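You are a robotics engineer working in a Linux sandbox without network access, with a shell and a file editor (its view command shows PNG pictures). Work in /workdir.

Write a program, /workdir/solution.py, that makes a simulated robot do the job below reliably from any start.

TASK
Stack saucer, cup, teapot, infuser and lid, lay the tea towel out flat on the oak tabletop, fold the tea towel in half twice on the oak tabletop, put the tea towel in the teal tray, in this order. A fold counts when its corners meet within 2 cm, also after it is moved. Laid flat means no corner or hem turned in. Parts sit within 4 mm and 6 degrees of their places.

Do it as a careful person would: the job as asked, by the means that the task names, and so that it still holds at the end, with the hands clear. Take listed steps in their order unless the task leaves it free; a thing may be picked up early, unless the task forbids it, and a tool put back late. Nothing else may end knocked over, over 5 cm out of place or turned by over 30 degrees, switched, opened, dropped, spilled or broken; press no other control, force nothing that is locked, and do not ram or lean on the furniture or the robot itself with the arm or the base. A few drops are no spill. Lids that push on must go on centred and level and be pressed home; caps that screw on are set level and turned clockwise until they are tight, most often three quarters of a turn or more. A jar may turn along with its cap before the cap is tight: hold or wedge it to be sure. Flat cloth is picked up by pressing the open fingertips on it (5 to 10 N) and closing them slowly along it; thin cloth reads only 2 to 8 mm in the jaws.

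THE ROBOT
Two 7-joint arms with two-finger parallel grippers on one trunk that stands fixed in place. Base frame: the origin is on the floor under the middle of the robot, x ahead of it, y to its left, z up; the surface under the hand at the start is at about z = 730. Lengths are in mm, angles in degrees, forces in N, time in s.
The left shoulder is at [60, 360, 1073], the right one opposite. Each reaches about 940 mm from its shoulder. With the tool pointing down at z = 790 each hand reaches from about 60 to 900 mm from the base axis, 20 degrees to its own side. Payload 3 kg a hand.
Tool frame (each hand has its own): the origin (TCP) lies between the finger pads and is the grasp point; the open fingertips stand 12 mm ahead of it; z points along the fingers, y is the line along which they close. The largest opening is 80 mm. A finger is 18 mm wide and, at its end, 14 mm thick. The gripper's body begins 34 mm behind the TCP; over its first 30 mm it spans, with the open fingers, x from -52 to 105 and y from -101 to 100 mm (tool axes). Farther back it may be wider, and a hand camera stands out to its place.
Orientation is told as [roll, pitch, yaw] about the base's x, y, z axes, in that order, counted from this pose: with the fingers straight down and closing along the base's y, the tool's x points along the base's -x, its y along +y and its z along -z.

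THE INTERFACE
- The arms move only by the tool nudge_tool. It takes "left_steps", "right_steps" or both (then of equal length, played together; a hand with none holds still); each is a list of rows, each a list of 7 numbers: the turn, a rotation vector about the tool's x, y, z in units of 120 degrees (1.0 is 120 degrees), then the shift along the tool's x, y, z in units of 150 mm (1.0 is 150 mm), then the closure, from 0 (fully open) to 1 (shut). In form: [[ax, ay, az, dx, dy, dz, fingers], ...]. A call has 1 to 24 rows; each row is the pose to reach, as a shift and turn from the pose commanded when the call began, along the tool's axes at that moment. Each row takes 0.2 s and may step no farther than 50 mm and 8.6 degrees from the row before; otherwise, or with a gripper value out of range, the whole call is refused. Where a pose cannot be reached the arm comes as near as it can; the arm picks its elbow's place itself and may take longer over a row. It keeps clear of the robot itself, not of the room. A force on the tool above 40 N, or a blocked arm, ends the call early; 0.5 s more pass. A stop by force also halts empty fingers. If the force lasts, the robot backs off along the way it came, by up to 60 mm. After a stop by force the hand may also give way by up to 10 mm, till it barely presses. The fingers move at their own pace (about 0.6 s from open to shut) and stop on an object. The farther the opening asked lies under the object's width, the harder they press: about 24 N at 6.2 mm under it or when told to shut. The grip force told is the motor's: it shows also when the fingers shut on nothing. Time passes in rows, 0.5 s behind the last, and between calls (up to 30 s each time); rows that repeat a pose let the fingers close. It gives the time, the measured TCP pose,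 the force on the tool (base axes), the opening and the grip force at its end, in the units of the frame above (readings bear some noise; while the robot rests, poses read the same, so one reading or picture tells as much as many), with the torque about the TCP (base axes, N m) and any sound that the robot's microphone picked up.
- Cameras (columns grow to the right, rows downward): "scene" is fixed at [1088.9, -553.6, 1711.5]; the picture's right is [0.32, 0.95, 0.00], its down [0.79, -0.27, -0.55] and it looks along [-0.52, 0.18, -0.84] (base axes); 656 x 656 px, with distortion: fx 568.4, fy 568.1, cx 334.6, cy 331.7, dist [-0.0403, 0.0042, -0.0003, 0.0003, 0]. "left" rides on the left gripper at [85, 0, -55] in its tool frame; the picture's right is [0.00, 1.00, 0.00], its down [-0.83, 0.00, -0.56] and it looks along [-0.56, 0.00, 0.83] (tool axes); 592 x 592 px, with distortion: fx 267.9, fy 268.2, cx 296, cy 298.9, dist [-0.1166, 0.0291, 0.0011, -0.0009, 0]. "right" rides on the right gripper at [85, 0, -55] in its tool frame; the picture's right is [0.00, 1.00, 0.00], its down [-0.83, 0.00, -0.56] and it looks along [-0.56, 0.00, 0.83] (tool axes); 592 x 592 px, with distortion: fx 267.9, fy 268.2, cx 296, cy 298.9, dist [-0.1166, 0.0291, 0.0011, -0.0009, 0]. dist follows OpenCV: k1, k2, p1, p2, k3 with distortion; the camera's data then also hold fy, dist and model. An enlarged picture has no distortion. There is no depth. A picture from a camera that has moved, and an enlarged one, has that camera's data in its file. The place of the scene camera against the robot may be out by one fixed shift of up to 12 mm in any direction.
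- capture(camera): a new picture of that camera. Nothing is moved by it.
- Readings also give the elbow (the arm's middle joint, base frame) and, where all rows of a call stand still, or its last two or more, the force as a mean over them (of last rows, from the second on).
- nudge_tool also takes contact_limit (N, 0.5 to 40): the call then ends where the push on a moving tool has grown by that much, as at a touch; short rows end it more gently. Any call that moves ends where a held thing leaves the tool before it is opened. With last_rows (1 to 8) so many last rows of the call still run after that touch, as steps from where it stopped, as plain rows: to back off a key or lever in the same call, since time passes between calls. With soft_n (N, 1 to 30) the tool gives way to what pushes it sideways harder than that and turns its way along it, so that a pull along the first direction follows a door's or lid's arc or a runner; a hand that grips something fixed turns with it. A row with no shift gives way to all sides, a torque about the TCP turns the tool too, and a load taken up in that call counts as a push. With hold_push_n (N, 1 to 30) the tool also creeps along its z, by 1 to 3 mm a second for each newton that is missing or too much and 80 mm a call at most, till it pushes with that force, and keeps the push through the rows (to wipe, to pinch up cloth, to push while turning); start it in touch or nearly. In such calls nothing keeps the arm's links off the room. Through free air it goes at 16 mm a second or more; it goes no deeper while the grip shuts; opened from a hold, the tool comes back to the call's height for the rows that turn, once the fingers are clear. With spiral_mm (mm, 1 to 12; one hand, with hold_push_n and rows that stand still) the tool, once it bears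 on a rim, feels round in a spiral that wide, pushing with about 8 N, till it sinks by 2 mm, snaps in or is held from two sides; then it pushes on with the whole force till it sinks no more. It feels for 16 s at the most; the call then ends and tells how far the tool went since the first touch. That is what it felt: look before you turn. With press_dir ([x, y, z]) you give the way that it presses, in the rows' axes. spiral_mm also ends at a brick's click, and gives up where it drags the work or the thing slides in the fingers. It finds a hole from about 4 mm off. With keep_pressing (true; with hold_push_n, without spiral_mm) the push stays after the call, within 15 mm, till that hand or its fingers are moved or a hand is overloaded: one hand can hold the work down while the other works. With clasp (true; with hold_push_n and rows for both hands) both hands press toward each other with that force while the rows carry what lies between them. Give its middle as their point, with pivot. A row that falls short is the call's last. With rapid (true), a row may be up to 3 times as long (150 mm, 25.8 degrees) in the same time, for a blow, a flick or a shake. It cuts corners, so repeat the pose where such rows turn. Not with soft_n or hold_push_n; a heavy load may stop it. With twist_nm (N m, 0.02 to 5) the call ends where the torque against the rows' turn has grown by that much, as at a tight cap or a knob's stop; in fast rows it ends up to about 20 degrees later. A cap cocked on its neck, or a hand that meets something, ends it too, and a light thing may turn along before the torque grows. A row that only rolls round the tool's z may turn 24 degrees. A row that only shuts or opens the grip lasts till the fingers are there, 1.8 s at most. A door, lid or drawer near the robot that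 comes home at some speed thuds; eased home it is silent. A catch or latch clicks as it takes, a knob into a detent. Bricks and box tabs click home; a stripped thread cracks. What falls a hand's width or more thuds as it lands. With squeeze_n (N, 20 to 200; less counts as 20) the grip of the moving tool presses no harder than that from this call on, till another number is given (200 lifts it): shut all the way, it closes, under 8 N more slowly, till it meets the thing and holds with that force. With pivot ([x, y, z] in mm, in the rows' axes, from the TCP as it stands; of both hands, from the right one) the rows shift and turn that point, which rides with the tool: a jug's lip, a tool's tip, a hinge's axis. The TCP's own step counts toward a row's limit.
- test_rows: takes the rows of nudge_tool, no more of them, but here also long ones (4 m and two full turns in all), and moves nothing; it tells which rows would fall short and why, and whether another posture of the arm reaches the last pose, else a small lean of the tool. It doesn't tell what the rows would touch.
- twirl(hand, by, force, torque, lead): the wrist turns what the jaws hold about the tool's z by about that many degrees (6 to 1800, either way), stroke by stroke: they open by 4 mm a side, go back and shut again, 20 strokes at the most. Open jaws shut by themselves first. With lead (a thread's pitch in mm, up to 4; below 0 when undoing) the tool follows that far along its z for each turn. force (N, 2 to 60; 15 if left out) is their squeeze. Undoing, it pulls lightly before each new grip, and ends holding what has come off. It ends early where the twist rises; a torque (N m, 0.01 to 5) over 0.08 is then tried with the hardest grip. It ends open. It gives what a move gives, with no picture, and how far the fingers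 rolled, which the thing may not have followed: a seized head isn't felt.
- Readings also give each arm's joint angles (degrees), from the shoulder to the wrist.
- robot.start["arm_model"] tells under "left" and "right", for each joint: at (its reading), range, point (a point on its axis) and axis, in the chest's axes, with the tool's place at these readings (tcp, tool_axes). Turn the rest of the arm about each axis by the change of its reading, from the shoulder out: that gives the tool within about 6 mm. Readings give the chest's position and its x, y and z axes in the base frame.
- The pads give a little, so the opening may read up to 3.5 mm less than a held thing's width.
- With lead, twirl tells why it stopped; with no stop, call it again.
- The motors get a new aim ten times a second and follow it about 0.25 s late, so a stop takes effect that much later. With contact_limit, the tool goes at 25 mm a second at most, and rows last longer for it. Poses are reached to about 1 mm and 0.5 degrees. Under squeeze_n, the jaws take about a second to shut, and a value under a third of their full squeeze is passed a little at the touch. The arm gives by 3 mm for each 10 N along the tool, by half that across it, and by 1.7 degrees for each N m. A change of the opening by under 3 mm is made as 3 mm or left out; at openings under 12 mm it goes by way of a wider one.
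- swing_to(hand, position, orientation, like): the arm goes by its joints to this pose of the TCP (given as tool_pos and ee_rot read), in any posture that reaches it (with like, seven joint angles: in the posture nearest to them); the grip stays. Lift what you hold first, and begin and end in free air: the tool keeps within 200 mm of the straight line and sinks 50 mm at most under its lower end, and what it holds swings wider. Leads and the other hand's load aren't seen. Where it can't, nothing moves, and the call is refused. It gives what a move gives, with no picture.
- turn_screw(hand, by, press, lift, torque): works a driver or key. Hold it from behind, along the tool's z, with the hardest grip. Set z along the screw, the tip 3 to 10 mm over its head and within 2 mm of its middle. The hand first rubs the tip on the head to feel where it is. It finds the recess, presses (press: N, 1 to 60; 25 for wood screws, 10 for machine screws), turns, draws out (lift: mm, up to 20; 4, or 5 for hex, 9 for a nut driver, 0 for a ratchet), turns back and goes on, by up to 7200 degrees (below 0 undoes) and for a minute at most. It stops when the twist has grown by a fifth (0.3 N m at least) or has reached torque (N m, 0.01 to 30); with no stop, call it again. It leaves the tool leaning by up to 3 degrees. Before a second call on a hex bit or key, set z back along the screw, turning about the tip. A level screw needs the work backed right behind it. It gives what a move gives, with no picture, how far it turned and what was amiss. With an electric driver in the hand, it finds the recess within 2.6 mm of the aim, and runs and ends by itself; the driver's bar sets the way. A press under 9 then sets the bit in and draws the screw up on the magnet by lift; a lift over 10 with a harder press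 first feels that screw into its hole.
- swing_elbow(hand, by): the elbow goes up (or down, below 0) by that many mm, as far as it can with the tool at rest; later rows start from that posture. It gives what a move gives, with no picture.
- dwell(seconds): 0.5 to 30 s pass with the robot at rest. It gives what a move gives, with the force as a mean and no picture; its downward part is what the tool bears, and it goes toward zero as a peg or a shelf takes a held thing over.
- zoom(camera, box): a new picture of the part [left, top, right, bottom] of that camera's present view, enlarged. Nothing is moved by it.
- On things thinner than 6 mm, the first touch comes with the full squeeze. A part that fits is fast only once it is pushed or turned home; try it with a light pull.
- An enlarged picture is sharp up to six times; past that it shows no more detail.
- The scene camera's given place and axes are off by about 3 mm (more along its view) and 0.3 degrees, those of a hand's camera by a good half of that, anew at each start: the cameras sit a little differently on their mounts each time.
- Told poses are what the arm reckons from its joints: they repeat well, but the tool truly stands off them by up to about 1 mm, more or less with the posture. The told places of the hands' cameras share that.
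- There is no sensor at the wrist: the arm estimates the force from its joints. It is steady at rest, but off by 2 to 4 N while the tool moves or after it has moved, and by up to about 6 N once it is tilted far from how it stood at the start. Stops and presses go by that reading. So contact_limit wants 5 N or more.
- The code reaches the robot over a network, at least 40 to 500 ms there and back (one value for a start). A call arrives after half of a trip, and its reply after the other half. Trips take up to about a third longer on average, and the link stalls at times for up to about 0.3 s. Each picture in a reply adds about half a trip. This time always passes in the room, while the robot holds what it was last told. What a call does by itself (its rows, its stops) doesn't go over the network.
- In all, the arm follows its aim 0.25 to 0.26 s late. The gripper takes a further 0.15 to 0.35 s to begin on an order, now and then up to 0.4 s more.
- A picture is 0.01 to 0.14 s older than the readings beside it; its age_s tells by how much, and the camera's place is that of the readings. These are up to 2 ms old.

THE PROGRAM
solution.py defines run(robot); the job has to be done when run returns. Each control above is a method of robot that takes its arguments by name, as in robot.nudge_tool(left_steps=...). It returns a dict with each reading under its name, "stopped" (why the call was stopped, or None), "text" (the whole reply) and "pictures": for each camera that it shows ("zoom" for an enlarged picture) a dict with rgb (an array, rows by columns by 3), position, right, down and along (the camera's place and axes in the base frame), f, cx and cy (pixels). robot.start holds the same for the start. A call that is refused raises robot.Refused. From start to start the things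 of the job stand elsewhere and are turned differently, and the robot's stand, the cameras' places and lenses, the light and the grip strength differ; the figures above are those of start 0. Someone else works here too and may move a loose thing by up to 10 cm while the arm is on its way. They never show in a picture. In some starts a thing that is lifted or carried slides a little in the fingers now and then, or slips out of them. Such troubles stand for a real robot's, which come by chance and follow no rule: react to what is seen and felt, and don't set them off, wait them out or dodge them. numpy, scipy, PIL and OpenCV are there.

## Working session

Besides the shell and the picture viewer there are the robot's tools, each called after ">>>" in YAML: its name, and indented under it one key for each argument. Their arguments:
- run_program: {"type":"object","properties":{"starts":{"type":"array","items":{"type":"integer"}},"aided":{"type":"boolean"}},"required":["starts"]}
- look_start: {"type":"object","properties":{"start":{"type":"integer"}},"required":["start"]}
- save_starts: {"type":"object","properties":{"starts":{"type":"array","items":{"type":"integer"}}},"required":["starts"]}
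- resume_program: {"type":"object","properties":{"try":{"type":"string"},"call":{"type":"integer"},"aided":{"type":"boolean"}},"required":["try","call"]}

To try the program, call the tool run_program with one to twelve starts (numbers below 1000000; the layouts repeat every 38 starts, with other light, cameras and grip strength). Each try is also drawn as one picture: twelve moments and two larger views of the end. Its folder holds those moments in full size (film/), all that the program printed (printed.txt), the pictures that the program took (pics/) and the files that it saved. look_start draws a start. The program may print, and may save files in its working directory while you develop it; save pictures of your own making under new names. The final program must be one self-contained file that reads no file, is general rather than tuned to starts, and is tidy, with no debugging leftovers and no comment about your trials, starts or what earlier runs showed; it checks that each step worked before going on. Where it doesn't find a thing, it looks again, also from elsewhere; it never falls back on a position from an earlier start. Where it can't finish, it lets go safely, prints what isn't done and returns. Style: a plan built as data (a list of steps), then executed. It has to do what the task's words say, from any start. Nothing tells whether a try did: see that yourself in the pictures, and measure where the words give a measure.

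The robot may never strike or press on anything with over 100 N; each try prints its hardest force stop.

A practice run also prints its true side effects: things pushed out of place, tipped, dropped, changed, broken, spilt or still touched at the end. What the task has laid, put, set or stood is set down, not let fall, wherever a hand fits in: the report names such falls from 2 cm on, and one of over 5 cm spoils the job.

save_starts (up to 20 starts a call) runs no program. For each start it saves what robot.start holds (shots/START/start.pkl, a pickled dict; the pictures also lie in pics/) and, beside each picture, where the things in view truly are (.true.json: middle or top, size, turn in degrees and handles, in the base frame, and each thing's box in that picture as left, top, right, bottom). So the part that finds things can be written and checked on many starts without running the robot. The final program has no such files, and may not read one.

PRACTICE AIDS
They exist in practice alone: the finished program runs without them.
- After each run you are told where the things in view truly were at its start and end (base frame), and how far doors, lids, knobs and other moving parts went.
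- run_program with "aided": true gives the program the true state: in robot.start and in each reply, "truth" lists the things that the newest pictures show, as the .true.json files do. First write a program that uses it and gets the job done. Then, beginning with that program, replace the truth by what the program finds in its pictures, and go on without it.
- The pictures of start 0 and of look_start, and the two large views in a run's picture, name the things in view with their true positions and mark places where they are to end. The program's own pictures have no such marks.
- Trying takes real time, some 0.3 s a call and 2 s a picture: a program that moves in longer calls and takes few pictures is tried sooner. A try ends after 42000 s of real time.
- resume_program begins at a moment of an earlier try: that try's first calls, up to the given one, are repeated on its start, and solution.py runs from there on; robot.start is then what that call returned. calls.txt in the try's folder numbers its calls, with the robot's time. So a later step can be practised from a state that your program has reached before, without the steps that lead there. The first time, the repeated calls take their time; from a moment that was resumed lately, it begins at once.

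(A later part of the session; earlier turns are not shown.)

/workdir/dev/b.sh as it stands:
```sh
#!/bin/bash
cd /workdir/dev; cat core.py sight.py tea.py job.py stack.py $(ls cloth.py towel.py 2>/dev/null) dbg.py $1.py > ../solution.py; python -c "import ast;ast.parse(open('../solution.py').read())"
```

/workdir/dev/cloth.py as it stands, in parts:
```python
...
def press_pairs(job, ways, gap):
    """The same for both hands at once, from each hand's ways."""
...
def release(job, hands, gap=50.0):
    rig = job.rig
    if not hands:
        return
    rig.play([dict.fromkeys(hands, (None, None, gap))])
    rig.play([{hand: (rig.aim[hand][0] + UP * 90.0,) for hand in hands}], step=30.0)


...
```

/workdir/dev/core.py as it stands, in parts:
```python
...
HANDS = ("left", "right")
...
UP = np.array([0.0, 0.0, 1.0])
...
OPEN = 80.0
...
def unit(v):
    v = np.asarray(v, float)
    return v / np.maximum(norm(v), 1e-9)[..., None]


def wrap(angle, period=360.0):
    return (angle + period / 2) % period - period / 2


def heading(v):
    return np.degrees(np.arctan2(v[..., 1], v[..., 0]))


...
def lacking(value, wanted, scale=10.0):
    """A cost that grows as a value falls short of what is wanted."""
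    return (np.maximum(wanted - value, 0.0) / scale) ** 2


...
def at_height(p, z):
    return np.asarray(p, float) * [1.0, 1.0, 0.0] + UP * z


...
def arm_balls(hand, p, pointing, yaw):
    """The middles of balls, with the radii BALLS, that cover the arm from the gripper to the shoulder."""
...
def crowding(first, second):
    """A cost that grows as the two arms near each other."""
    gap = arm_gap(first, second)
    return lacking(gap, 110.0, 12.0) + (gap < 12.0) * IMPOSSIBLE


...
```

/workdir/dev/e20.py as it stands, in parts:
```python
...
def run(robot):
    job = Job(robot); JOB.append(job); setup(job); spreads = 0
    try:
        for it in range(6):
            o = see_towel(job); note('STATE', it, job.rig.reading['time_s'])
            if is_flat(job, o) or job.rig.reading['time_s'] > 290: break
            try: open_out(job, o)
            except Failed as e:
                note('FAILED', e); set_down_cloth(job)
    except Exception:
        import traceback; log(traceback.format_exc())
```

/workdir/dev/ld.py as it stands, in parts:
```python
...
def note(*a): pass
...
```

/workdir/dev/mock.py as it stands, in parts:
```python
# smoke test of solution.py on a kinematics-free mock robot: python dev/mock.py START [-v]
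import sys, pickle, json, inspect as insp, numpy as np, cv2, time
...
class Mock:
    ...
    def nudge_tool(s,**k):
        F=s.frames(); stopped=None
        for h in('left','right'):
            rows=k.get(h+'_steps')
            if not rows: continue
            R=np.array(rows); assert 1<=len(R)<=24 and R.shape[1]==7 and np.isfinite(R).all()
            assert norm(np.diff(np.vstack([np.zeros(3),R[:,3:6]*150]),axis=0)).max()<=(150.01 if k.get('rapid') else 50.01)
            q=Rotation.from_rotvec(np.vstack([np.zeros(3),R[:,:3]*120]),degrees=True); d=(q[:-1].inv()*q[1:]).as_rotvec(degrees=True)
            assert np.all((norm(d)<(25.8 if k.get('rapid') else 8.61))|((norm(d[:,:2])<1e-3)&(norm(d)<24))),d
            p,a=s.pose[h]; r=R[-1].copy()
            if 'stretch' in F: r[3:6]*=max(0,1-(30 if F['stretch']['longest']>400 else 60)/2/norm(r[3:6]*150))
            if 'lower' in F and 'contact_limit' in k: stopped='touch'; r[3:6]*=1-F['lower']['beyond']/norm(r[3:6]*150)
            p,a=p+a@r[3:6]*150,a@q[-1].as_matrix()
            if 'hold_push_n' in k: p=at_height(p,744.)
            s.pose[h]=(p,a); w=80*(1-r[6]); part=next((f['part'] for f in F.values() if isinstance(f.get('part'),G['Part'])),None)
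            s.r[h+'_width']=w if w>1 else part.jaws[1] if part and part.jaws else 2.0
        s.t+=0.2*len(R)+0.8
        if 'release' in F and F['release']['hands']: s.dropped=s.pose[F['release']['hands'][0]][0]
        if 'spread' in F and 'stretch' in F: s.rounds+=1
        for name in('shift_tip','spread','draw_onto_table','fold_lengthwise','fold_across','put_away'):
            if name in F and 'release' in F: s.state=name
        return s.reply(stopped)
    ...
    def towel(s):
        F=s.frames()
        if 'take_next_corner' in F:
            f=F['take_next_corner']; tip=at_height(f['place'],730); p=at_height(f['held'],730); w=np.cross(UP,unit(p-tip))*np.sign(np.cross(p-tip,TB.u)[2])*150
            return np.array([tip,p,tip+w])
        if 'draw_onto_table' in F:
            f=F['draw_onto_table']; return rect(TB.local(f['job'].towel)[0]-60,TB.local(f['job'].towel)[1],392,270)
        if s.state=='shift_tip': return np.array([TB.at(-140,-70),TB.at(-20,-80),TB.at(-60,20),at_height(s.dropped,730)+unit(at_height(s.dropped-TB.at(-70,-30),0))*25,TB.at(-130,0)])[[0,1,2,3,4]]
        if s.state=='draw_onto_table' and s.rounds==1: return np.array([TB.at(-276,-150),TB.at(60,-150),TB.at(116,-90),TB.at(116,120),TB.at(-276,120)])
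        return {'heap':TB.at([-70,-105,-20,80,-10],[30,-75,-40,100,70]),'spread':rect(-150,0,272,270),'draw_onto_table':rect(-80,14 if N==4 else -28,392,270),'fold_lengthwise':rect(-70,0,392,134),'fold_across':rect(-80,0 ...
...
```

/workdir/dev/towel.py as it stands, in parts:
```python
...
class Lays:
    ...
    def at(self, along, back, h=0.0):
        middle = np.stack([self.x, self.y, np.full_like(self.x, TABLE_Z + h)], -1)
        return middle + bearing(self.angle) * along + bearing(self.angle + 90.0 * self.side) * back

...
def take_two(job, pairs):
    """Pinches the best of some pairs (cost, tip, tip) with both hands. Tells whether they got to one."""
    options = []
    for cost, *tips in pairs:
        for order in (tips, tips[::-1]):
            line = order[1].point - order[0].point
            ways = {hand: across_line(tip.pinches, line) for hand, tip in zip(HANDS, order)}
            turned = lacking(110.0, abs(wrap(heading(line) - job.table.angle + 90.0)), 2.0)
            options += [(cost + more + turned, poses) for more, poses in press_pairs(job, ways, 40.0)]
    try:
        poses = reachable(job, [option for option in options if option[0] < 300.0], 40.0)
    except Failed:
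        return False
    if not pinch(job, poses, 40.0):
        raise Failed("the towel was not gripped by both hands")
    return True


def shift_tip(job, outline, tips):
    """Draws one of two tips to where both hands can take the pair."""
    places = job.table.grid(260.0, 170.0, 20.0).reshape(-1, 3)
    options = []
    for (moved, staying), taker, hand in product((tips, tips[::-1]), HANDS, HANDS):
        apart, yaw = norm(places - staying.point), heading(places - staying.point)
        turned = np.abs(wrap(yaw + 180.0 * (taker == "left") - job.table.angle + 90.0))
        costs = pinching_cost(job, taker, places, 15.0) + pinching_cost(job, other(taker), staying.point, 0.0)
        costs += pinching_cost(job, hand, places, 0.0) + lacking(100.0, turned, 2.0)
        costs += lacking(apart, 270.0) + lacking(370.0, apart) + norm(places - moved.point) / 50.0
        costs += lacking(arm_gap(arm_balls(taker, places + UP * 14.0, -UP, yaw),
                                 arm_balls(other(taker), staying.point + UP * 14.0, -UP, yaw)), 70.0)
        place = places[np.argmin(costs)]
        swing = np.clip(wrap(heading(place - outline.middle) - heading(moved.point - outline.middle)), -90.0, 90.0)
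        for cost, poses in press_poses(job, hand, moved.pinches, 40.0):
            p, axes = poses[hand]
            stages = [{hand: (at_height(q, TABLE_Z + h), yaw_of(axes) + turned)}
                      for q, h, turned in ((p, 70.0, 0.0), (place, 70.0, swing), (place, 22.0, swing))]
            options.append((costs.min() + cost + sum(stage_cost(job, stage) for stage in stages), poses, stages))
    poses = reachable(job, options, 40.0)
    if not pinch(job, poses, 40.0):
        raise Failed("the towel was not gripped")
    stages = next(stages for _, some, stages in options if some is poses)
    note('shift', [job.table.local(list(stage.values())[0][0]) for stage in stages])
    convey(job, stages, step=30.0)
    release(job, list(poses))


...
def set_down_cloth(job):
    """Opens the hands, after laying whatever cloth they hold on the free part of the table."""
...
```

```bash
cd /workdir; python - <<'E'
s=open('dev/towel.py').read()
s=s.replace("lacking(100.0, turned, 2.0)\n        costs += lacking(apart, 270.0)","lacking(55.0, turned, 4.0)\n        costs += lacking(apart, 240.0)")
s=s.replace("UP * 14.0, -UP, yaw)), 70.0)","UP * 14.0, -UP, yaw)), 100.0)")
s=s.replace("turned = lacking(110.0, abs(wrap(heading(line) - job.table.angle + 90.0)), 2.0)","turned = lacking(70.0, abs(wrap(heading(line) - job.table.angle + 90.0)), 4.0)")
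s=s.replace('''            options += [(cost + more + turned, poses) for more, poses in press_pairs(job, ways, 40.0)]''','''            lifted = crowding(*(arm_balls(hand, tip.point + UP * 200.0, -UP, heading(line)) for hand, tip in zip(HANDS, order)))
            options += [(cost + more + turned + lifted, poses) for more, poses in press_pairs(job, ways, 40.0)]''')
open('dev/towel.py','w').write(s)
s=open('dev/mock.py').read()
s=s.replace("if 'stretch' in F: r[3:6]","if 'stretch' in F: stopped='touch'; r[3:6]")
s=s.replace("if s.state=='shift_tip': return np.array([TB.at(-140,-70),TB.at(-20,-80),TB.at(-60,20),at_height(s.dropped,730)+unit(at_height(s.dropped-TB.at(-70,-30),0))*25,TB.at(-130,0)])[[0,1,2,3,4]]",
"if s.state=='shift_tip': return np.array([TB.at(-105,-75),TB.at(-20,-20),TB.at(-40,70),at_height(s.dropped,730)+unit(at_height(s.dropped-TB.at(-50,30),0))*25,TB.at(-110,10)])")
open('dev/mock.py','w').write(s)
s=open('dev/e20.py').read()
s=s.replace("note('FAILED', e); set_down_cloth(job)","""note('FAILED', e)
                try: set_down_cloth(job)
                except Failed as e: note('FAILED again', e); release(job, HANDS, OPEN)""")
open('dev/e20.py','w').write(s)
E
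dev/b.sh e20; cd /tmp; for n in 4 0 32 1; do python /workdir/dev/mock.py $n -v 2>&1 | grep -v '^#' | grep -vE 'convey|air|pinch|flat|outline|stretch|tips' | sed 's/TRUE[^ ]* [0-9.]*//' | cut -c1-150 | head -16; done
```

```text
   > STATE 0 7.20
   > reach 0 147.05 ((r [-84.3, -48.6] -18.50 0.08))
   > shift ([-84.3, -48.6, 70.0] [-100.0, -80.0, 70.0] [-100.0, -80.0, 22.0])
   > STATE 1 22.40
   > reach 0 150.74 ((r [-74.3, -41.3] -22.39 0.08))
   > shift ([-74.3, -41.3, 70.0] [-160.0, -160.0, 70.0] [-160.0, -160.0, 22.0])
   > STATE 2 38.20
   > reach 0 3.51 ((r [-43.7, 36.3] 13.57 0.08))
   > shift ([-43.7, 36.3, 70.0] [-180.0, 80.0, 70.0] [-180.0, 80.0, 22.0])
   > STATE 3 54.60
   > reach 5 197.84 ((l [-172.4, 74.7] -130.15 10.00) (r [-82.6, -47.6] -256.91 10.00))
   > choose hang the towel by its  24.32 18.50 ((l [5.0, 132.0, 105.0] -151) (r [118.0, -292.0, 105.0] 81))
   > choose hang the towel by its  26.37 26.80 ((l [5.0, 132.0, 105.0] 178) (r [118.0, -292.0, 105.0] 81))
   > choose hang the towel by its  26.57 18.50 ((l [5.0, 132.0, 105.0] -151) (r [118.0, -292.0, 105.0] 51))
   > choose hang the towel by its  26.57 18.50 ((l [5.0, 132.0, 105.0] -151) (r [118.0, -292.0, 105.0] 111))
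   > choose hang the towel by its  27.13 19.98 ((l [14.0, 120.0, 105.0] -166) (r [14.0, -320.0, 105.0] 66))
   > STATE 0 7.00
   > reach 0 77.53 ((r [-84.3, -48.6] -18.50 0.08))
   > shift ([-84.3, -48.6, 70.0] [-100.0, -80.0, 70.0] [-100.0, -80.0, 22.0])
   > STATE 1 22.20
   > reach 0 50.52 ((r [-74.3, -41.3] -22.39 0.08))
   > shift ([-74.3, -41.3, 70.0] [-160.0, -160.0, 70.0] [-160.0, -160.0, 22.0])
   > STATE 2 38.00
   > reach 0 108.35 ((l [-45.1, 37.0] -227.00 30.00) (r [-156.3, -143.6] 67.79 0.08))
   > choose hang the towel by its  23.96 27.05 ((l [29.0, 132.0, 105.0] 179) (r [142.0, -292.0, 105.0] 114))
   > reach 0 25.45 ((r [-49.5, -48.6] 57.62 10.00))
   > choose spread the towel 57.53 15.00 ((l [-342.0, 129.0, 28.0] -96) (r [-342.0, -105.0, 28.0] 81))
   > reach 0 28.43 ((r [4.8, 12.0] 0.00 0.08))
   > STATE 3 139.40
   > reach 0 52.16 ((l [-264.8, 88.5] -160.00 0.08) (r [-246.0, -138.8] 90.00 0.08))
   > choose spread the towel 53.70 3.96 
   > choose spread the towel 57.28 4.36 
   > STATE 0 6.40
   > reach 0 78.56 ((l [52.5, 79.4] -216.36 10.00) (r [-81.2, -49.1] 46.73 0.08))
   > choose hang the towel by its  20.38 37.25 ((l [62.0, 120.0, 105.0] -170) (r [62.0, -320.0, 105.0] 92))
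   > reach 0 18.52 ((r [-59.1, -35.9] 42.27 10.00))
   > choose spread the towel 69.09 -0.80 
   > choose spread the towel 71.81 1.08 
   > choose spread the towel 71.93 -0.91 
   > choose spread the towel 76.97 -0.80 
   > choose spread the towel 78.72 12.84 ((l [-292.0, 54.0, 28.0] -162) (r [-292.0, -180.0, 28.0] 80))
   > reach 0 41.49 ((r [54.2, -63.0] 0.00 0.08))
   > STATE 1 106.80
   > reach 0 98.84 ((l [-244.5, 108.7] -270.00 0.08) (r [-244.5, -138.8] -70.00 30.00))
   > choose spread the towel 113.56 24.54 ((l [-305.0, 69.0, 28.0] 120) (r [-305.0, -165.0, 28.0] -39))
   > reach 0 46.67 ((r [42.2, -48.0] 0.00 0.08))
   > STATE 2 177.20
32 state draw_onto_table sim s 177 calls 82 cpu 7
   > STATE 0 6.00
   > reach 0 69.84 ((l [51.8, 78.0] -34.78 0.08) (r [-80.4, -48.8] 46.90 0.08))
   > choose hang the towel by its  22.21 56.89 ((l [29.0, 52.0, 105.0] 26) (r [142.0, -372.0, 105.0] 108))
   > reach 0 39.51 ((r [-49.6, -128.0] 58.30 0.08))
   > choose spread the towel 12.87 58.63 ((l [-380.0, 75.0, 28.0] 20) (r [-380.0, -159.0, 28.0] 82))
   > reach 0 16.10 ((r [-32.8, -42.0] 0.00 10.00))
   > STATE 1 95.40
   > reach 0 26.02 ((l [-251.6, 95.2] 45.78 0.08) (r [-246.0, -138.8] 90.00 0.08))
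   > choose spread the towel 5.42 48.93 ((l [-380.0, 75.0, 28.0] 44) (r [-380.0, -159.0, 28.0] 88))
   > reach 0 16.10 ((r [-32.8, -42.0] 0.00 10.00))
   > STATE 2 152.80
1 state draw_onto_table sim s 153 calls 75 cpu 7
```

```bash
cd /tmp; for n in 3 26 7 2 10 9 12 19 6 17 13; do echo "$n: $(python /workdir/dev/mock.py $n -v 2>&1 | grep -v '^#' | grep -E 'choose|FAILED|Error|state|shift' | grep -vE 'choose.* [-0-9.]+ $' | sed 's/choose//; s/hang the towel by its//; s/spread the towel//; s/\.0//g' | cut -c5-110 | head -5 | tr '\n' ' ')"; done
```

```text
3:     21.39 20.73 ((l [110, 180, 105] 11) (r [110, -260, 105] 92))    11.10 33.32 ((l [-380, 99, 28] -81) (r [-380, -135, 28] 83))    23.48 28.29 ((l [-380, 99, 28] -45) (r [-380, -135, 28] 114)) ate draw_onto_table sim s 148 calls 75 cpu 8 
26:     20.96 40.56 ((l [158, 160, 105] 9) (r [158, -280, 105] 92))    644 16.46 ((l [-305, 72, 28] -80) (r [-305, -162, 28] 54))    67.42 17.91 ((l [-280, 87, 28] 45) (r [-280, -147, 28] 85)) tate draw_onto_table sim s 148 calls 75 cpu 8 
7:     225 20.25 ((l [86, 160, 105] 11) (r [86, -280, 105] 91))    2.25 460 ((l [-380, 95, 28] -80) (r [-380, -139, 28] 83))    5.43 48.97 ((l [-380, 95, 28] 44) (r [-380, -139, 28] 88)) ate draw_onto_table sim s 146 calls 74 cpu 7 
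2:     21.90 450 ((l [22, 52, 105] -4) (r [-90, -372, 105] 77))    35.31 39.49 ((l [-379, 99, 28] -10) (r [-380, -135, 28] 80))    20.17 33.44 ((l [-379, 99, 28] 120) (r [-380, -135, 28] 90)) ate draw_onto_table sim s 156 calls 77 cpu 8 
10:     22.96 450 ((l [-1, 52, 105] -4) (r [-114, -372, 105] 78))    34.64 460 ((l [-379, 95, 28] -40) (r [-379, -139, 28] 110))    16.27 33.41 ((l [-379, 95, 28] 119) (r [-379, -139, 28] 89)) tate draw_onto_table sim s 161 calls 78 cpu 8 
9:     21.14 34.67 ((l [-10, 120, 105] 154) (r [-9, -319, 105] 92))    25.19 430 ((l [-380, 95, 28] -137) (r [-379, -139, 28] 80))    26.68 33.41 ((l [-380, 95, 28] 120) (r [-379, -139, 28] 90)) ate draw_onto_table sim s 159 calls 78 cpu 8 
12:     227 450 ((l [-1, 52, 105] -4) (r [-114, -372, 105] 78))    36.72 41.13 ((l [-380, 97, 28] -10) (r [-379, -137, 28] 80))    19.71 33.46 ((l [-380, 97, 28] 119) (r [-379, -137, 28] 89)) tate draw_onto_table sim s 158 calls 77 cpu 7 
19:     21.26 20.25 ((l [86, 160, 105] 11) (r [86, -280, 105] 92))    11.23 33.38 ((l [-380, 101, 28] -80) (r [-380, -133, 28] 84))    24.15 28.29 ((l [-380, 101, 28] -44) (r [-380, -133, 28] 115)) tate draw_onto_table sim s 148 calls 75 cpu 8 
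6:     21.39 20.93 ((l [110, 180, 105] 9) (r [110, -260, 105] 92))    11.36 33.33 ((l [-380, 103, 28] -80) (r [-380, -131, 28] 84))    24.67 28.30 ((l [-380, 103, 28] -44) (r [-380, -131, 28] 115)) ate draw_onto_table sim s 148 calls 75 cpu 8 
17:     22.29 20.25 ((l [86, 160, 105] 11) (r [86, -280, 105] 91))    2.25 460 ((l [-380, 95, 28] -80) (r [-380, -139, 28] 83))    5.43 48.97 ((l [-380, 95, 28] 44) (r [-380, -139, 28] 88)) tate draw_onto_table sim s 147 calls 74 cpu 8 
13:     21.14 34.67 ((l [-10, 120, 105] 154) (r [-9, -319, 105] 92))    25.51 460 ((l [-379, 99, 28] -167) (r [-380, -135, 28] 80))    26.80 34.13 ((l [-379, 99, 28] 117) (r [-380, -135, 28] 89)) tate draw_onto_table sim s 159 calls 78 cpu 7 
```

>>> run_program:
  starts: [1,3,26,7,2,10,9,12,19,6,17,13]
  aided: true

```text
start 1: the program ran to its end; ended at 230 s after 108 calls; force stops 0; side effects: none; picture: runs/038_start1/film.png
truly, at the start (base frame, mm): blue-rimmed saucer middle [531.0, 170.0, 741.0], turned -88.0 degrees; wide teacup middle [665.0, 174.0, 759.0], turned 92.0 degrees; little teapot middle [751.0, 253.0, 770.0], turned -88.0 degrees; tea infuser middle [597.0, 295.0, 758.0], turned -88.0 degrees; teapot lid middle [510.0, 292.0, 748.0], turned -88.0 degrees; tea towel middle [680.0, -69.0, 749.0], its own corners [[616.0, -49.0, 731.0], [600.0, -128.0, 740.0], [612.0, -90.0, 790.0], [763.0, 44.0, 731.0]], 27% lying open; oak tabletop top [711.0, -50.0, 730.0], turned -90.0 degrees; basket top [643.0, -353.0, 734.0], turned -91.0 degrees; wooden tea tray middle [634.0, 221.0, 737.0], turned -88.0 degrees; teal tray middle [643.0, -353.0, 747.0], turned -91.0 degrees
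truly, at the end (base frame, mm): blue-rimmed saucer middle [531.0, 170.0, 741.0], turned -88.0 degrees; wide teacup middle [665.0, 174.0, 759.0], turned 92.0 degrees; little teapot middle [751.0, 253.0, 770.0], turned -88.0 degrees; tea infuser middle [597.0, 295.0, 758.0], turned -88.0 degrees; teapot lid middle [510.0, 292.0, 748.0], turned -88.0 degrees; tea towel middle [628.0, -100.0, 744.0], its own corners [[682.0, -79.0, 731.0], [597.0, -70.0, 731.0], [569.0, -49.0, 735.0], [707.0, -105.0, 734.0]], 23% lying open; oak tabletop top [711.0, -50.0, 730.0], turned -90.0 degrees; basket top [643.0, -353.0, 734.0], turned -91.0 degrees; teal tray middle [643.0, -353.0, 747.0], turned -91.0 degrees; wooden tea tray middle [634.0, 221.0, 737.0], turned -88.0 degrees; cover board middle [890.0, -288.0, 607.0], turned -90.0 degrees
truly, parts that move: coffee mill drawer slides from 0 (shut) to 70 (open) mm: -0 at the start, -0 to -0 on the way, -0 at the end

start 3: the program ran to its end; ended at 240 s after 132 calls; force stops 0; side effects: none; picture: runs/038_start3/film.png
truly, at the start (base frame, mm): blue-rimmed saucer middle [435.0, 180.0, 741.0], turned -90.0 degrees; wide teacup middle [570.0, 180.0, 759.0], turned 90.0 degrees; little teapot middle [658.0, 257.0, 770.0], turned -90.0 degrees; tea infuser middle [505.0, 303.0, 758.0], turned -90.0 degrees; teapot lid middle [418.0, 303.0, 748.0], turned -90.0 degrees; tea towel middle [617.0, -49.0, 748.0], its own corners [[552.0, -31.0, 731.0], [529.0, -118.0, 742.0], [539.0, -50.0, 770.0], [708.0, 47.0, 731.0]], 29% lying open; oak tabletop top [611.0, -50.0, 730.0], turned -90.0 degrees; basket top [537.0, -345.0, 734.0], turned -93.0 degrees; teal tray middle [537.0, -345.0, 747.0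], turned -93.0 degrees; wooden tea tray middle [540.0, 228.0, 737.0], turned -90.0 degrees
truly, at the end (base frame, mm): blue-rimmed saucer middle [435.0, 180.0, 741.0], turned -90.0 degrees; wide teacup middle [570.0, 180.0, 759.0], turned 90.0 degrees; little teapot middle [658.0, 257.0, 770.0], turned -90.0 degrees; tea infuser middle [505.0, 303.0, 758.0], turned -90.0 degrees; teapot lid middle [418.0, 303.0, 748.0], turned -90.0 degrees; tea towel middle [549.0, -73.0, 749.0], its own corners [[632.0, -35.0, 731.0], [592.0, -89.0, 731.0], [580.0, -20.0, 733.0], [521.0, -79.0, 797.0]], 23% lying open; oak tabletop top [611.0, -50.0, 730.0], turned -90.0 degrees; basket top [537.0, -345.0, 734.0], turned -93.0 degrees; teal tray middle [537.0, -345.0, 747.0], turned -93.0 degrees; wooden tea tray middle [540.0, 228.0, 737.0], turned -90.0 degrees; lock cover middle [830.0, -228.0, 623.0], turned -90.0 degrees; cover board middle [790.0, -288.0, 607.0], turned -90.0 degrees
truly, parts that move: coffee mill drawer slides from 0 (shut) to 70 (open) mm: -0 at the start, -0 to -0 on the way, -0 at the end

start 26: the program ran to its end; ended at 302 s after 158 calls; force stops 0; side effects: none; picture: runs/038_start26/film.png
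truly, at the start (base frame, mm): blue-rimmed saucer middle [332.0, 182.0, 741.0], turned -91.0 degrees; wide teacup middle [467.0, 179.0, 759.0], turned 89.0 degrees; little teapot middle [556.0, 253.0, 770.0], turned -91.0 degrees; tea infuser middle [405.0, 304.0, 758.0], turned -91.0 degrees; teapot lid middle [318.0, 306.0, 748.0], turned -91.0 degrees; tea towel middle [415.0, -70.0, 750.0], its own corners [[339.0, -57.0, 732.0], [306.0, -119.0, 733.0], [409.0, -115.0, 754.0], [488.0, 39.0, 731.0]], 23% lying open; oak tabletop top [511.0, -50.0, 730.0], turned -90.0 degrees; basket top [436.0, -351.0, 734.0], turned -90.0 degrees; teal tray middle [436.0, -351.0, 747.0], turned -90.0 degrees; wooden tea tray middle [438.0, 228.0, 737.0], turned -91.0 degrees; cover board middle [690.0, -288.0, 607.0], turned -90.0 degrees; coffee mill middle [940.0, 220.0, 982.0], turned 0.0 degrees; coffee mill drawer middle [940.0, 193.0, 944.0], slid to -0.0 (shut 0.0, open 70.0); pepper mill middle [900.0, 460.0, 960.0], turned 0.0 degrees
truly, at the end (base frame, mm): blue-rimmed saucer middle [332.0, 182.0, 741.0], turned -91.0 degrees; wide teacup middle [467.0, 179.0, 759.0], turned 89.0 degrees; little teapot middle [556.0, 253.0, 770.0], turned -91.0 degrees; tea infuser middle [405.0, 304.0, 758.0], turned -91.0 degrees; teapot lid middle [318.0, 306.0, 748.0], turned -91.0 degrees; tea towel middle [431.0, -74.0, 733.0], its own corners [[624.0, -212.0, 731.0], [585.0, 39.0, 752.0], [272.0, -19.0, 740.0], [230.0, -188.0, 734.0]], 83% lying open; oak tabletop top [511.0, -50.0, 730.0], turned -90.0 degrees; basket top [436.0, -351.0, 734.0], turned -90.0 degrees; teal tray middle [436.0, -351.0, 747.0], turned -90.0 degrees
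truly, parts that move: coffee mill drawer slides from 0 (shut) to 70 (open) mm: -0 at the start, -0 to -0 on the way, -0 at the end; coffee mill crank turns from 0 (shut) to 360 (open) degrees: -0 at the start, -0 to -0 on the way, -0 at the end

start 7: the program ran to its end; ended at 109 s after 56 calls; force stops 0; side effects: none; picture: runs/038_start7/film.png
truly, at the start (base frame, mm): blue-rimmed saucer middle [485.0, 230.0, 741.0], turned -90.0 degrees; wide teacup middle [620.0, 230.0, 759.0], turned 90.0 degrees; little teapot middle [708.0, 307.0, 770.0], turned -90.0 degrees; tea infuser middle [555.0, 353.0, 758.0], turned -90.0 degrees; teapot lid middle [468.0, 353.0, 748.0], turned -90.0 degrees; tea towel middle [563.0, -13.0, 751.0], its own corners [[523.0, -12.0, 731.0], [498.0, -99.0, 731.0], [528.0, -78.0, 798.0], [597.0, 124.0, 731.0]], 25% lying open; oak tabletop top [661.0, 0.0, 730.0], turned -90.0 degrees; basket top [622.0, -304.0, 734.0], turned -93.0 degrees; wooden tea tray middle [590.0, 278.0, 737.0], turned -90.0 degrees; teal tray middle [622.0, -304.0, 747.0], turned -93.0 degrees
truly, at the end (base frame, mm): blue-rimmed saucer middle [485.0, 230.0, 741.0], turned -90.0 degrees; wide teacup middle [620.0, 230.0, 759.0], turned 90.0 degrees; little teapot middle [708.0, 307.0, 770.0], turned -90.0 degrees; tea infuser middle [555.0, 353.0, 758.0], turned -90.0 degrees; teapot lid middle [468.0, 353.0, 748.0], turned -90.0 degrees; tea towel middle [579.0, -9.0, 731.0], its own corners [[784.0, 113.0, 733.0], [759.0, -161.0, 731.0], [376.0, -131.0, 731.0], [390.0, 140.0, 731.0]], 99% lying open; oak tabletop top [661.0, 0.0, 730.0], turned -90.0 degrees; basket top [622.0, -304.0, 734.0], turned -93.0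 degrees; teal tray middle [622.0, -304.0, 747.0], turned -93.0 degrees
truly, parts that move: coffee mill drawer slides from 0 (shut) to 70 (open) mm: -0 at the start, -0 to -0 on the way, -0 at the end

start 2: the program ran to its end; ended at 302 s after 139 calls; force stops 0; side effects: none; picture: runs/038_start2/film.png
truly, at the start (base frame, mm): blue-rimmed saucer middle [357.0, 117.0, 741.0], turned -45.0 degrees; wide teacup middle [452.0, 212.0, 759.0], turned 135.0 degrees; little teapot middle [461.0, 328.0, 770.0], turned -45.0 degrees; tea infuser middle [320.0, 253.0, 758.0], turned -45.0 degrees; teapot lid middle [258.0, 192.0, 748.0], turned -45.0 degrees; tea towel middle [583.0, 57.0, 748.0], its own corners [[528.0, 14.0, 734.0], [580.0, -61.0, 749.0], [606.0, 34.0, 790.0], [547.0, 201.0, 731.0]], 24% lying open; oak tabletop top [644.0, 78.0, 730.0], turned -45.0 degrees; basket top [783.0, -198.0, 734.0], turned -43.0 degrees; coffee mill drawer middle [776.0, 554.0, 944.0], slid to -0.0 (shut 0.0, open 70.0); coffee mill middle [757.0, 573.0, 982.0], turned 45.0 degrees; wooden tea tray middle [397.0, 225.0, 737.0], turned -45.0 degrees; sponge middle [919.0, 594.0, 916.0], turned -145.0 degrees
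truly, at the end (base frame, mm): blue-rimmed saucer middle [357.0, 117.0, 741.0], turned -45.0 degrees; wide teacup middle [452.0, 212.0, 759.0], turned 135.0 degrees; little teapot middle [461.0, 328.0, 770.0], turned -45.0 degrees; tea infuser middle [320.0, 253.0, 758.0], turned -45.0 degrees; teapot lid middle [258.0, 192.0, 748.0], turned -45.0 degrees; tea towel middle [582.0, -22.0, 746.0], its own corners [[669.0, 38.0, 733.0], [649.0, 1.0, 756.0], [576.0, 28.0, 739.0], [585.0, 49.0, 734.0]], 22% lying open; oak tabletop top [644.0, 78.0, 730.0], turned -45.0 degrees; basket top [783.0, -198.0, 734.0], turned -43.0 degrees; wooden tea tray middle [397.0, 225.0, 737.0], turned -45.0 degrees
truly, parts that move: coffee mill drawer slides from 0 (shut) to 70 (open) mm: -0 at the start, -0 to -0 on the way, -0 at the end

start 10: the program ran to its end; ended at 311 s after 158 calls; force stops 0; side effects: none; picture: runs/038_start10/film.png
truly, at the start (base frame, mm): blue-rimmed saucer middle [357.0, 187.0, 741.0], turned -45.0 degrees; wide teacup middle [453.0, 283.0, 759.0], turned 135.0 degrees; little teapot middle [461.0, 399.0, 770.0], turned -45.0 degrees; tea infuser middle [320.0, 324.0, 758.0], turned -45.0 degrees; teapot lid middle [258.0, 262.0, 748.0], turned -45.0 degrees; tea towel middle [641.0, 135.0, 752.0], its own corners [[585.0, 94.0, 731.0], [625.0, 25.0, 737.0], [662.0, 91.0, 767.0], [613.0, 272.0, 731.0]], 21% lying open; oak tabletop top [644.0, 149.0, 730.0], turned -45.0 degrees; basket top [824.0, -87.0, 734.0], turned -44.0 degrees; wooden tea tray middle [397.0, 296.0, 737.0], turned -45.0 degrees; coffee mill middle [757.0, 643.0, 982.0], turned 45.0 degrees; coffee mill drawer middle [776.0, 624.0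, 944.0], slid to -0.0 (shut 0.0, open 70.0)
truly, at the end (base frame, mm): blue-rimmed saucer middle [357.0, 187.0, 741.0], turned -45.0 degrees; wide teacup middle [453.0, 283.0, 759.0], turned 135.0 degrees; little teapot middle [461.0, 399.0, 770.0], turned -45.0 degrees; tea infuser middle [320.0, 324.0, 758.0], turned -45.0 degrees; teapot lid middle [258.0, 262.0, 748.0], turned -45.0 degrees; tea towel middle [598.0, 136.0, 750.0], its own corners [[574.0, 11.0, 731.0], [549.0, 76.0, 743.0], [692.0, 136.0, 731.0], [617.0, 151.0, 731.0]], 23% lying open; oak tabletop top [644.0, 149.0, 730.0], turned -45.0 degrees; basket top [824.0, -87.0, 734.0], turned -44.0 degrees; teal tray middle [824.0, -87.0, 747.0], turned -44.0 degrees; wooden tea tray middle [397.0, 296.0, 737.0], turned -45.0 degrees
truly, parts that move: coffee mill drawer slides from 0 (shut) to 70 (open) mm: -0 at the start, -0 to -0 on the way, -0 at the end

start 9: the program ran to its end; ended at 267 s after 134 calls; force stops 0; side effects: none; picture: runs/038_start9/film.png
truly, at the start (base frame, mm): blue-rimmed saucer middle [392.0, 81.0, 741.0], turned -45.0 degrees; wide teacup middle [488.0, 177.0, 759.0], turned 135.0 degrees; little teapot middle [496.0, 293.0, 770.0], turned -45.0 degrees; tea infuser middle [355.0, 218.0, 758.0], turned -45.0 degrees; teapot lid middle [293.0, 156.0, 748.0], turned -45.0 degrees; tea towel middle [660.0, 25.0, 748.0], its own corners [[592.0, -4.0, 736.0], [619.0, -82.0, 735.0], [700.0, -25.0, 761.0], [654.0, 120.0, 731.0]], 24% lying open; oak tabletop top [680.0, 43.0, 730.0], turned -45.0 degrees; basket top [825.0, -234.0, 734.0], turned -44.0 degrees; wooden tea tray middle [433.0, 190.0, 737.0], turned -45.0 degrees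; teal tray middle [825.0, -234.0, 747.0], turned -44.0 degrees; coffee mill middle [792.0, 537.0, 982.0], turned 45.0 degrees; coffee mill drawer middle [811.0, 518.0, 944.0], slid to -0.0 (shut 0.0, open 70.0)
truly, at the end (base frame, mm): blue-rimmed saucer middle [392.0, 81.0, 741.0], turned -45.0 degrees; wide teacup middle [488.0, 177.0, 759.0], turned 135.0 degrees; little teapot middle [496.0, 293.0, 770.0], turned -45.0 degrees; tea infuser middle [355.0, 218.0, 758.0], turned -45.0 degrees; teapot lid middle [293.0, 156.0, 748.0], turned -45.0 degrees; tea towel middle [621.0, -29.0, 752.0], its own corners [[598.0, -12.0, 783.0], [651.0, -37.0, 731.0], [665.0, 5.0, 731.0], [581.0, 25.0, 731.0]], 20% lying open; oak tabletop top [680.0, 43.0, 730.0], turned -45.0 degrees; basket top [825.0, -234.0, 734.0], turned -44.0 degrees; teal tray middle [825.0, -234.0, 747.0], turned -44.0 degrees; wooden tea tray middle [433.0, 190.0, 737.0], turned -45.0 degrees
truly, parts that move: coffee mill drawer slides from 0 (shut) to 70 (open) mm: -0 at the start, -0 to -0 on the way, -0 at the end; coffee mill crank turns from 0 (shut) to 360 (open) degrees: -0 at the start, -0 to -0 on the way, -0 at the end

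start 12: the program ran to its end; ended at 343 s after 167 calls; force stops 0; side effects: none; picture: runs/038_start12/film.png
truly, at the start (base frame, mm): blue-rimmed saucer middle [392.0, 152.0, 741.0], turned -45.0 degrees; wide teacup middle [488.0, 248.0, 759.0], turned 135.0 degrees; little teapot middle [496.0, 364.0, 770.0], turned -45.0 degrees; tea infuser middle [355.0, 288.0, 758.0], turned -45.0 degrees; teapot lid middle [293.0, 227.0, 748.0], turned -45.0 degrees; tea towel middle [610.0, 62.0, 748.0], its own corners [[541.0, 33.0, 731.0], [546.0, -38.0, 731.0], [641.0, -14.0, 759.0], [624.0, 179.0, 752.0]], 24% lying open; oak tabletop top [680.0, 114.0, 730.0], turned -45.0 degrees; basket top [817.0, -166.0, 734.0], turned -47.0 degrees; wooden tea tray middle [433.0, 260.0, 737.0], turned -45.0 degrees; teal tray middle [817.0, -166.0, 747.0], turned -47.0 degrees; coffee mill middle [792.0, 608.0, 982.0], turned 45.0 degrees; coffee mill drawer middle [811.0, 589.0, 944.0], slid to -0.0 (shut 0.0, open 70.0)
truly, at the end (base frame, mm): blue-rimmed saucer middle [392.0, 152.0, 741.0], turned -45.0 degrees; wide teacup middle [488.0, 248.0, 759.0], turned 135.0 degrees; little teapot middle [496.0, 364.0, 770.0], turned -45.0 degrees; tea infuser middle [355.0, 288.0, 758.0], turned -45.0 degrees; teapot lid middle [293.0, 227.0, 748.0], turned -45.0 degrees; tea towel middle [651.0, 78.0, 746.0], its own corners [[586.0, 94.0, 731.0], [583.0, -25.0, 731.0], [752.0, 81.0, 732.0], [659.0, 130.0, 731.0]], 28% lying open; oak tabletop top [680.0, 114.0, 730.0], turned -45.0 degrees; basket top [817.0, -166.0, 734.0], turned -47.0 degrees; wooden tea tray middle [433.0, 260.0, 737.0], turned -45.0 degrees
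truly, parts that move: coffee mill drawer slides from 0 (shut) to 70 (open) mm: -0 at the start, -0 to -0 on the way, -0 at the end

start 19: the program ran to its end; ended at 314 s after 171 calls; force stops 0; side effects: none; picture: runs/038_start19/film.png
truly, at the start (base frame, mm): blue-rimmed saucer middle [437.0, 164.0, 741.0], turned -87.0 degrees; wide teacup middle [572.0, 172.0, 759.0], turned 93.0 degrees; little teapot middle [655.0, 253.0, 770.0], turned -87.0 degrees; tea infuser middle [500.0, 291.0, 758.0], turned -87.0 degrees; teapot lid middle [413.0, 285.0, 748.0], turned -87.0 degrees; tea towel middle [628.0, -46.0, 749.0], its own corners [[557.0, -26.0, 731.0], [538.0, -110.0, 731.0], [588.0, -102.0, 775.0], [679.0, 67.0, 731.0]], 23% lying open; oak tabletop top [611.0, -50.0, 730.0], turned -90.0 degrees; basket top [524.0, -347.0, 734.0], turned -95.0 degrees; teal tray middle [524.0, -347.0, 747.0], turned -95.0 degrees; wooden tea tray middle [539.0, 218.0, 737.0], turned -87.0 degrees; lock cover middle [830.0, -228.0, 623.0], turned -90.0 degrees; lock case middle [790.0, -50.0, 615.0], turned -90.0 degrees; cover board middle [790.0, -288.0, 607.0], turned -90.0 degrees
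truly, at the end (base frame, mm): blue-rimmed saucer middle [437.0, 164.0, 741.0], turned -87.0 degrees; wide teacup middle [572.0, 172.0, 759.0], turned 93.0 degrees; little teapot middle [655.0, 253.0, 770.0], turned -87.0 degrees; tea infuser middle [500.0, 291.0, 758.0], turned -87.0 degrees; teapot lid middle [413.0, 285.0, 748.0], turned -87.0 degrees; tea towel middle [541.0, -49.0, 747.0], its own corners [[463.0, -114.0, 743.0], [533.0, -78.0, 731.0], [635.0, -92.0, 731.0], [588.0, -13.0, 734.0]], 27% lying open; oak tabletop top [611.0, -50.0, 730.0], turned -90.0 degrees; basket top [524.0, -347.0, 734.0], turned -95.0 degrees; wooden tea tray middle [539.0, 218.0, 737.0], turned -87.0 degrees
truly, parts that move: coffee mill drawer slides from 0 (shut) to 70 (open) mm: -0 at the start, -0 to -0 on the way, -0 at the end

start 6: the program ran to its end; ended at 271 s after 145 calls; force stops 0; side effects: none; picture: runs/038_start6/film.png
truly, at the start (base frame, mm): blue-rimmed saucer middle [434.0, 172.0, 741.0], turned -89.0 degrees; wide teacup middle [569.0, 175.0, 759.0], turned 91.0 degrees; little teapot middle [655.0, 253.0, 770.0], turned -89.0 degrees; tea infuser middle [501.0, 297.0, 758.0], turned -89.0 degrees; teapot lid middle [414.0, 295.0, 748.0], turned -89.0 degrees; tea towel middle [521.0, -57.0, 752.0], its own corners [[472.0, -55.0, 740.0], [448.0, -132.0, 733.0], [526.0, -87.0, 789.0], [573.0, 68.0, 731.0]], 25% lying open; oak tabletop top [611.0, -50.0, 730.0], turned -90.0 degrees; basket top [524.0, -345.0, 734.0], turned -85.0 degrees; wooden tea tray middle [538.0, 223.0, 737.0], turned -89.0 degrees; teal tray middle [524.0, -345.0, 747.0], turned -85.0 degrees; pepper mill middle [1000.0, 460.0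, 960.0], turned 0.0 degrees
truly, at the end (base frame, mm): blue-rimmed saucer middle [434.0, 172.0, 741.0], turned -89.0 degrees; wide teacup middle [569.0, 175.0, 759.0], turned 91.0 degrees; little teapot middle [655.0, 253.0, 770.0], turned -89.0 degrees; tea infuser middle [501.0, 297.0, 758.0], turned -89.0 degrees; teapot lid middle [414.0, 295.0, 748.0], turned -89.0 degrees; tea towel middle [551.0, -76.0, 752.0], its own corners [[452.0, -116.0, 734.0], [591.0, -8.0, 731.0], [675.0, -2.0, 731.0], [542.0, -129.0, 731.0]], 25% lying open; oak tabletop top [611.0, -50.0, 730.0], turned -90.0 degrees; basket top [524.0, -345.0, 734.0], turned -85.0 degrees; teal tray middle [524.0, -345.0, 747.0], turned -85.0 degrees; wooden tea tray middle [538.0, 223.0, 737.0], turned -89.0 degrees
truly, parts that move: coffee mill drawer slides from 0 (shut) to 70 (open) mm: -0 at the start, -0 to -0 on the way, -0 at the end; coffee mill crank turns from 0 (shut) to 360 (open) degrees: -0 at the start, -0 to -0 on the way, -0 at the end

start 17: the program ran to its end; ended at 291 s after 145 calls; force stops 0; side effects: none; picture: runs/038_start17/film.png
truly, at the start (base frame, mm): blue-rimmed saucer middle [490.0, 218.0, 741.0], turned -87.0 degrees; wide teacup middle [624.0, 225.0, 759.0], turned 93.0 degrees; little teapot middle [708.0, 306.0, 770.0], turned -87.0 degrees; tea infuser middle [553.0, 344.0, 758.0], turned -87.0 degrees; teapot lid middle [466.0, 339.0, 748.0], turned -87.0 degrees; tea towel middle [598.0, 4.0, 752.0], its own corners [[520.0, 17.0, 731.0], [499.0, -44.0, 732.0], [646.0, -2.0, 774.0], [730.0, 98.0, 731.0]], 27% lying open; oak tabletop top [661.0, 0.0, 730.0], turned -90.0 degrees; basket top [623.0, -301.0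, 734.0], turned -92.0 degrees; wooden tea tray middle [592.0, 271.0, 737.0], turned -87.0 degrees; teal tray middle [623.0, -301.0, 747.0], turned -92.0 degrees
truly, at the end (base frame, mm): blue-rimmed saucer middle [490.0, 218.0, 741.0], turned -87.0 degrees; wide teacup middle [624.0, 225.0, 759.0], turned 93.0 degrees; little teapot middle [708.0, 306.0, 770.0], turned -87.0 degrees; tea infuser middle [553.0, 344.0, 758.0], turned -87.0 degrees; teapot lid middle [466.0, 339.0, 748.0], turned -87.0 degrees; tea towel middle [498.0, 1.0, 748.0], its own corners [[508.0, -35.0, 741.0], [495.0, -47.0, 740.0], [481.0, -20.0, 746.0], [591.0, -31.0, 742.0]], 21% lying open; oak tabletop top [661.0, 0.0, 730.0], turned -90.0 degrees; basket top [623.0, -301.0, 734.0], turned -92.0 degrees; wooden tea tray middle [592.0, 271.0, 737.0], turned -87.0 degrees
truly, parts that move: coffee mill drawer slides from 0 (shut) to 70 (open) mm: -0 at the start, -0 to -0 on the way, -0 at the end

start 13: the program ran to its end; ended at 338 s after 179 calls; force stops 0; side effects: none; picture: runs/038_start13/film.png
truly, at the start (base frame, mm): blue-rimmed saucer middle [395.0, 85.0, 741.0], turned -47.0 degrees; wide teacup middle [493.0, 178.0, 759.0], turned 133.0 degrees; little teapot middle [504.0, 293.0, 770.0], turned -47.0 degrees; tea infuser middle [361.0, 222.0, 758.0], turned -47.0 degrees; teapot lid middle [298.0, 162.0, 748.0], turned -47.0 degrees; tea towel middle [634.0, -14.0, 753.0], its own corners [[576.0, -29.0, 733.0], [574.0, -109.0, 735.0], [661.0, -44.0, 778.0], [636.0, 133.0, 731.0]], 25% lying open; oak tabletop top [680.0, 43.0, 730.0], turned -45.0 degrees; basket top [823.0, -226.0, 734.0], turned -43.0 degrees; coffee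 mill drawer middle [811.0, 518.0, 944.0], slid to -0.0 (shut 0.0, open 70.0); coffee mill middle [792.0, 537.0, 982.0], turned 45.0 degrees; wooden tea tray middle [438.0, 192.0, 737.0], turned -47.0 degrees; teal tray middle [823.0, -226.0, 747.0], turned -43.0 degrees; pepper mill middle [594.0, 679.0, 960.0], turned 45.0 degrees; pepper mill crank middle [619.0, 704.0, 1044.0], turned to 0.0 degrees (shut 0.0, open 360.0)
truly, at the end (base frame, mm): blue-rimmed saucer middle [395.0, 85.0, 741.0], turned -47.0 degrees; wide teacup middle [493.0, 178.0, 759.0], turned 133.0 degrees; little teapot middle [504.0, 293.0, 770.0], turned -47.0 degrees; tea infuser middle [361.0, 222.0, 758.0], turned -47.0 degrees; teapot lid middle [298.0, 162.0, 748.0], turned -47.0 degrees; tea towel middle [597.0, -49.0, 743.0], its own corners [[701.0, -39.0, 751.0], [627.0, 11.0, 734.0], [613.0, 8.0, 751.0], [594.0, -46.0, 739.0]], 25% lying open; oak tabletop top [680.0, 43.0, 730.0], turned -45.0 degrees; basket top [823.0, -226.0, 734.0], turned -43.0 degrees; teal tray middle [823.0, -226.0, 747.0], turned -43.0 degrees; wooden tea tray middle [438.0, 192.0, 737.0], turned -47.0 degrees; cover board middle [974.0, 1.0, 607.0], turned -45.0 degrees; folded orange t-shirt middle [946.0, -90.0, 479.0], turned -44.0 degrees
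truly, parts that move: coffee mill drawer slides from 0 (shut) to 70 (open) mm: -0 at the start, -0 to -0 on the way, -0 at the end; pepper mill crank turns from 0 (shut) to 360 (open) degrees: 0 at the start, 0 to 0 on the way, 0 at the end
```

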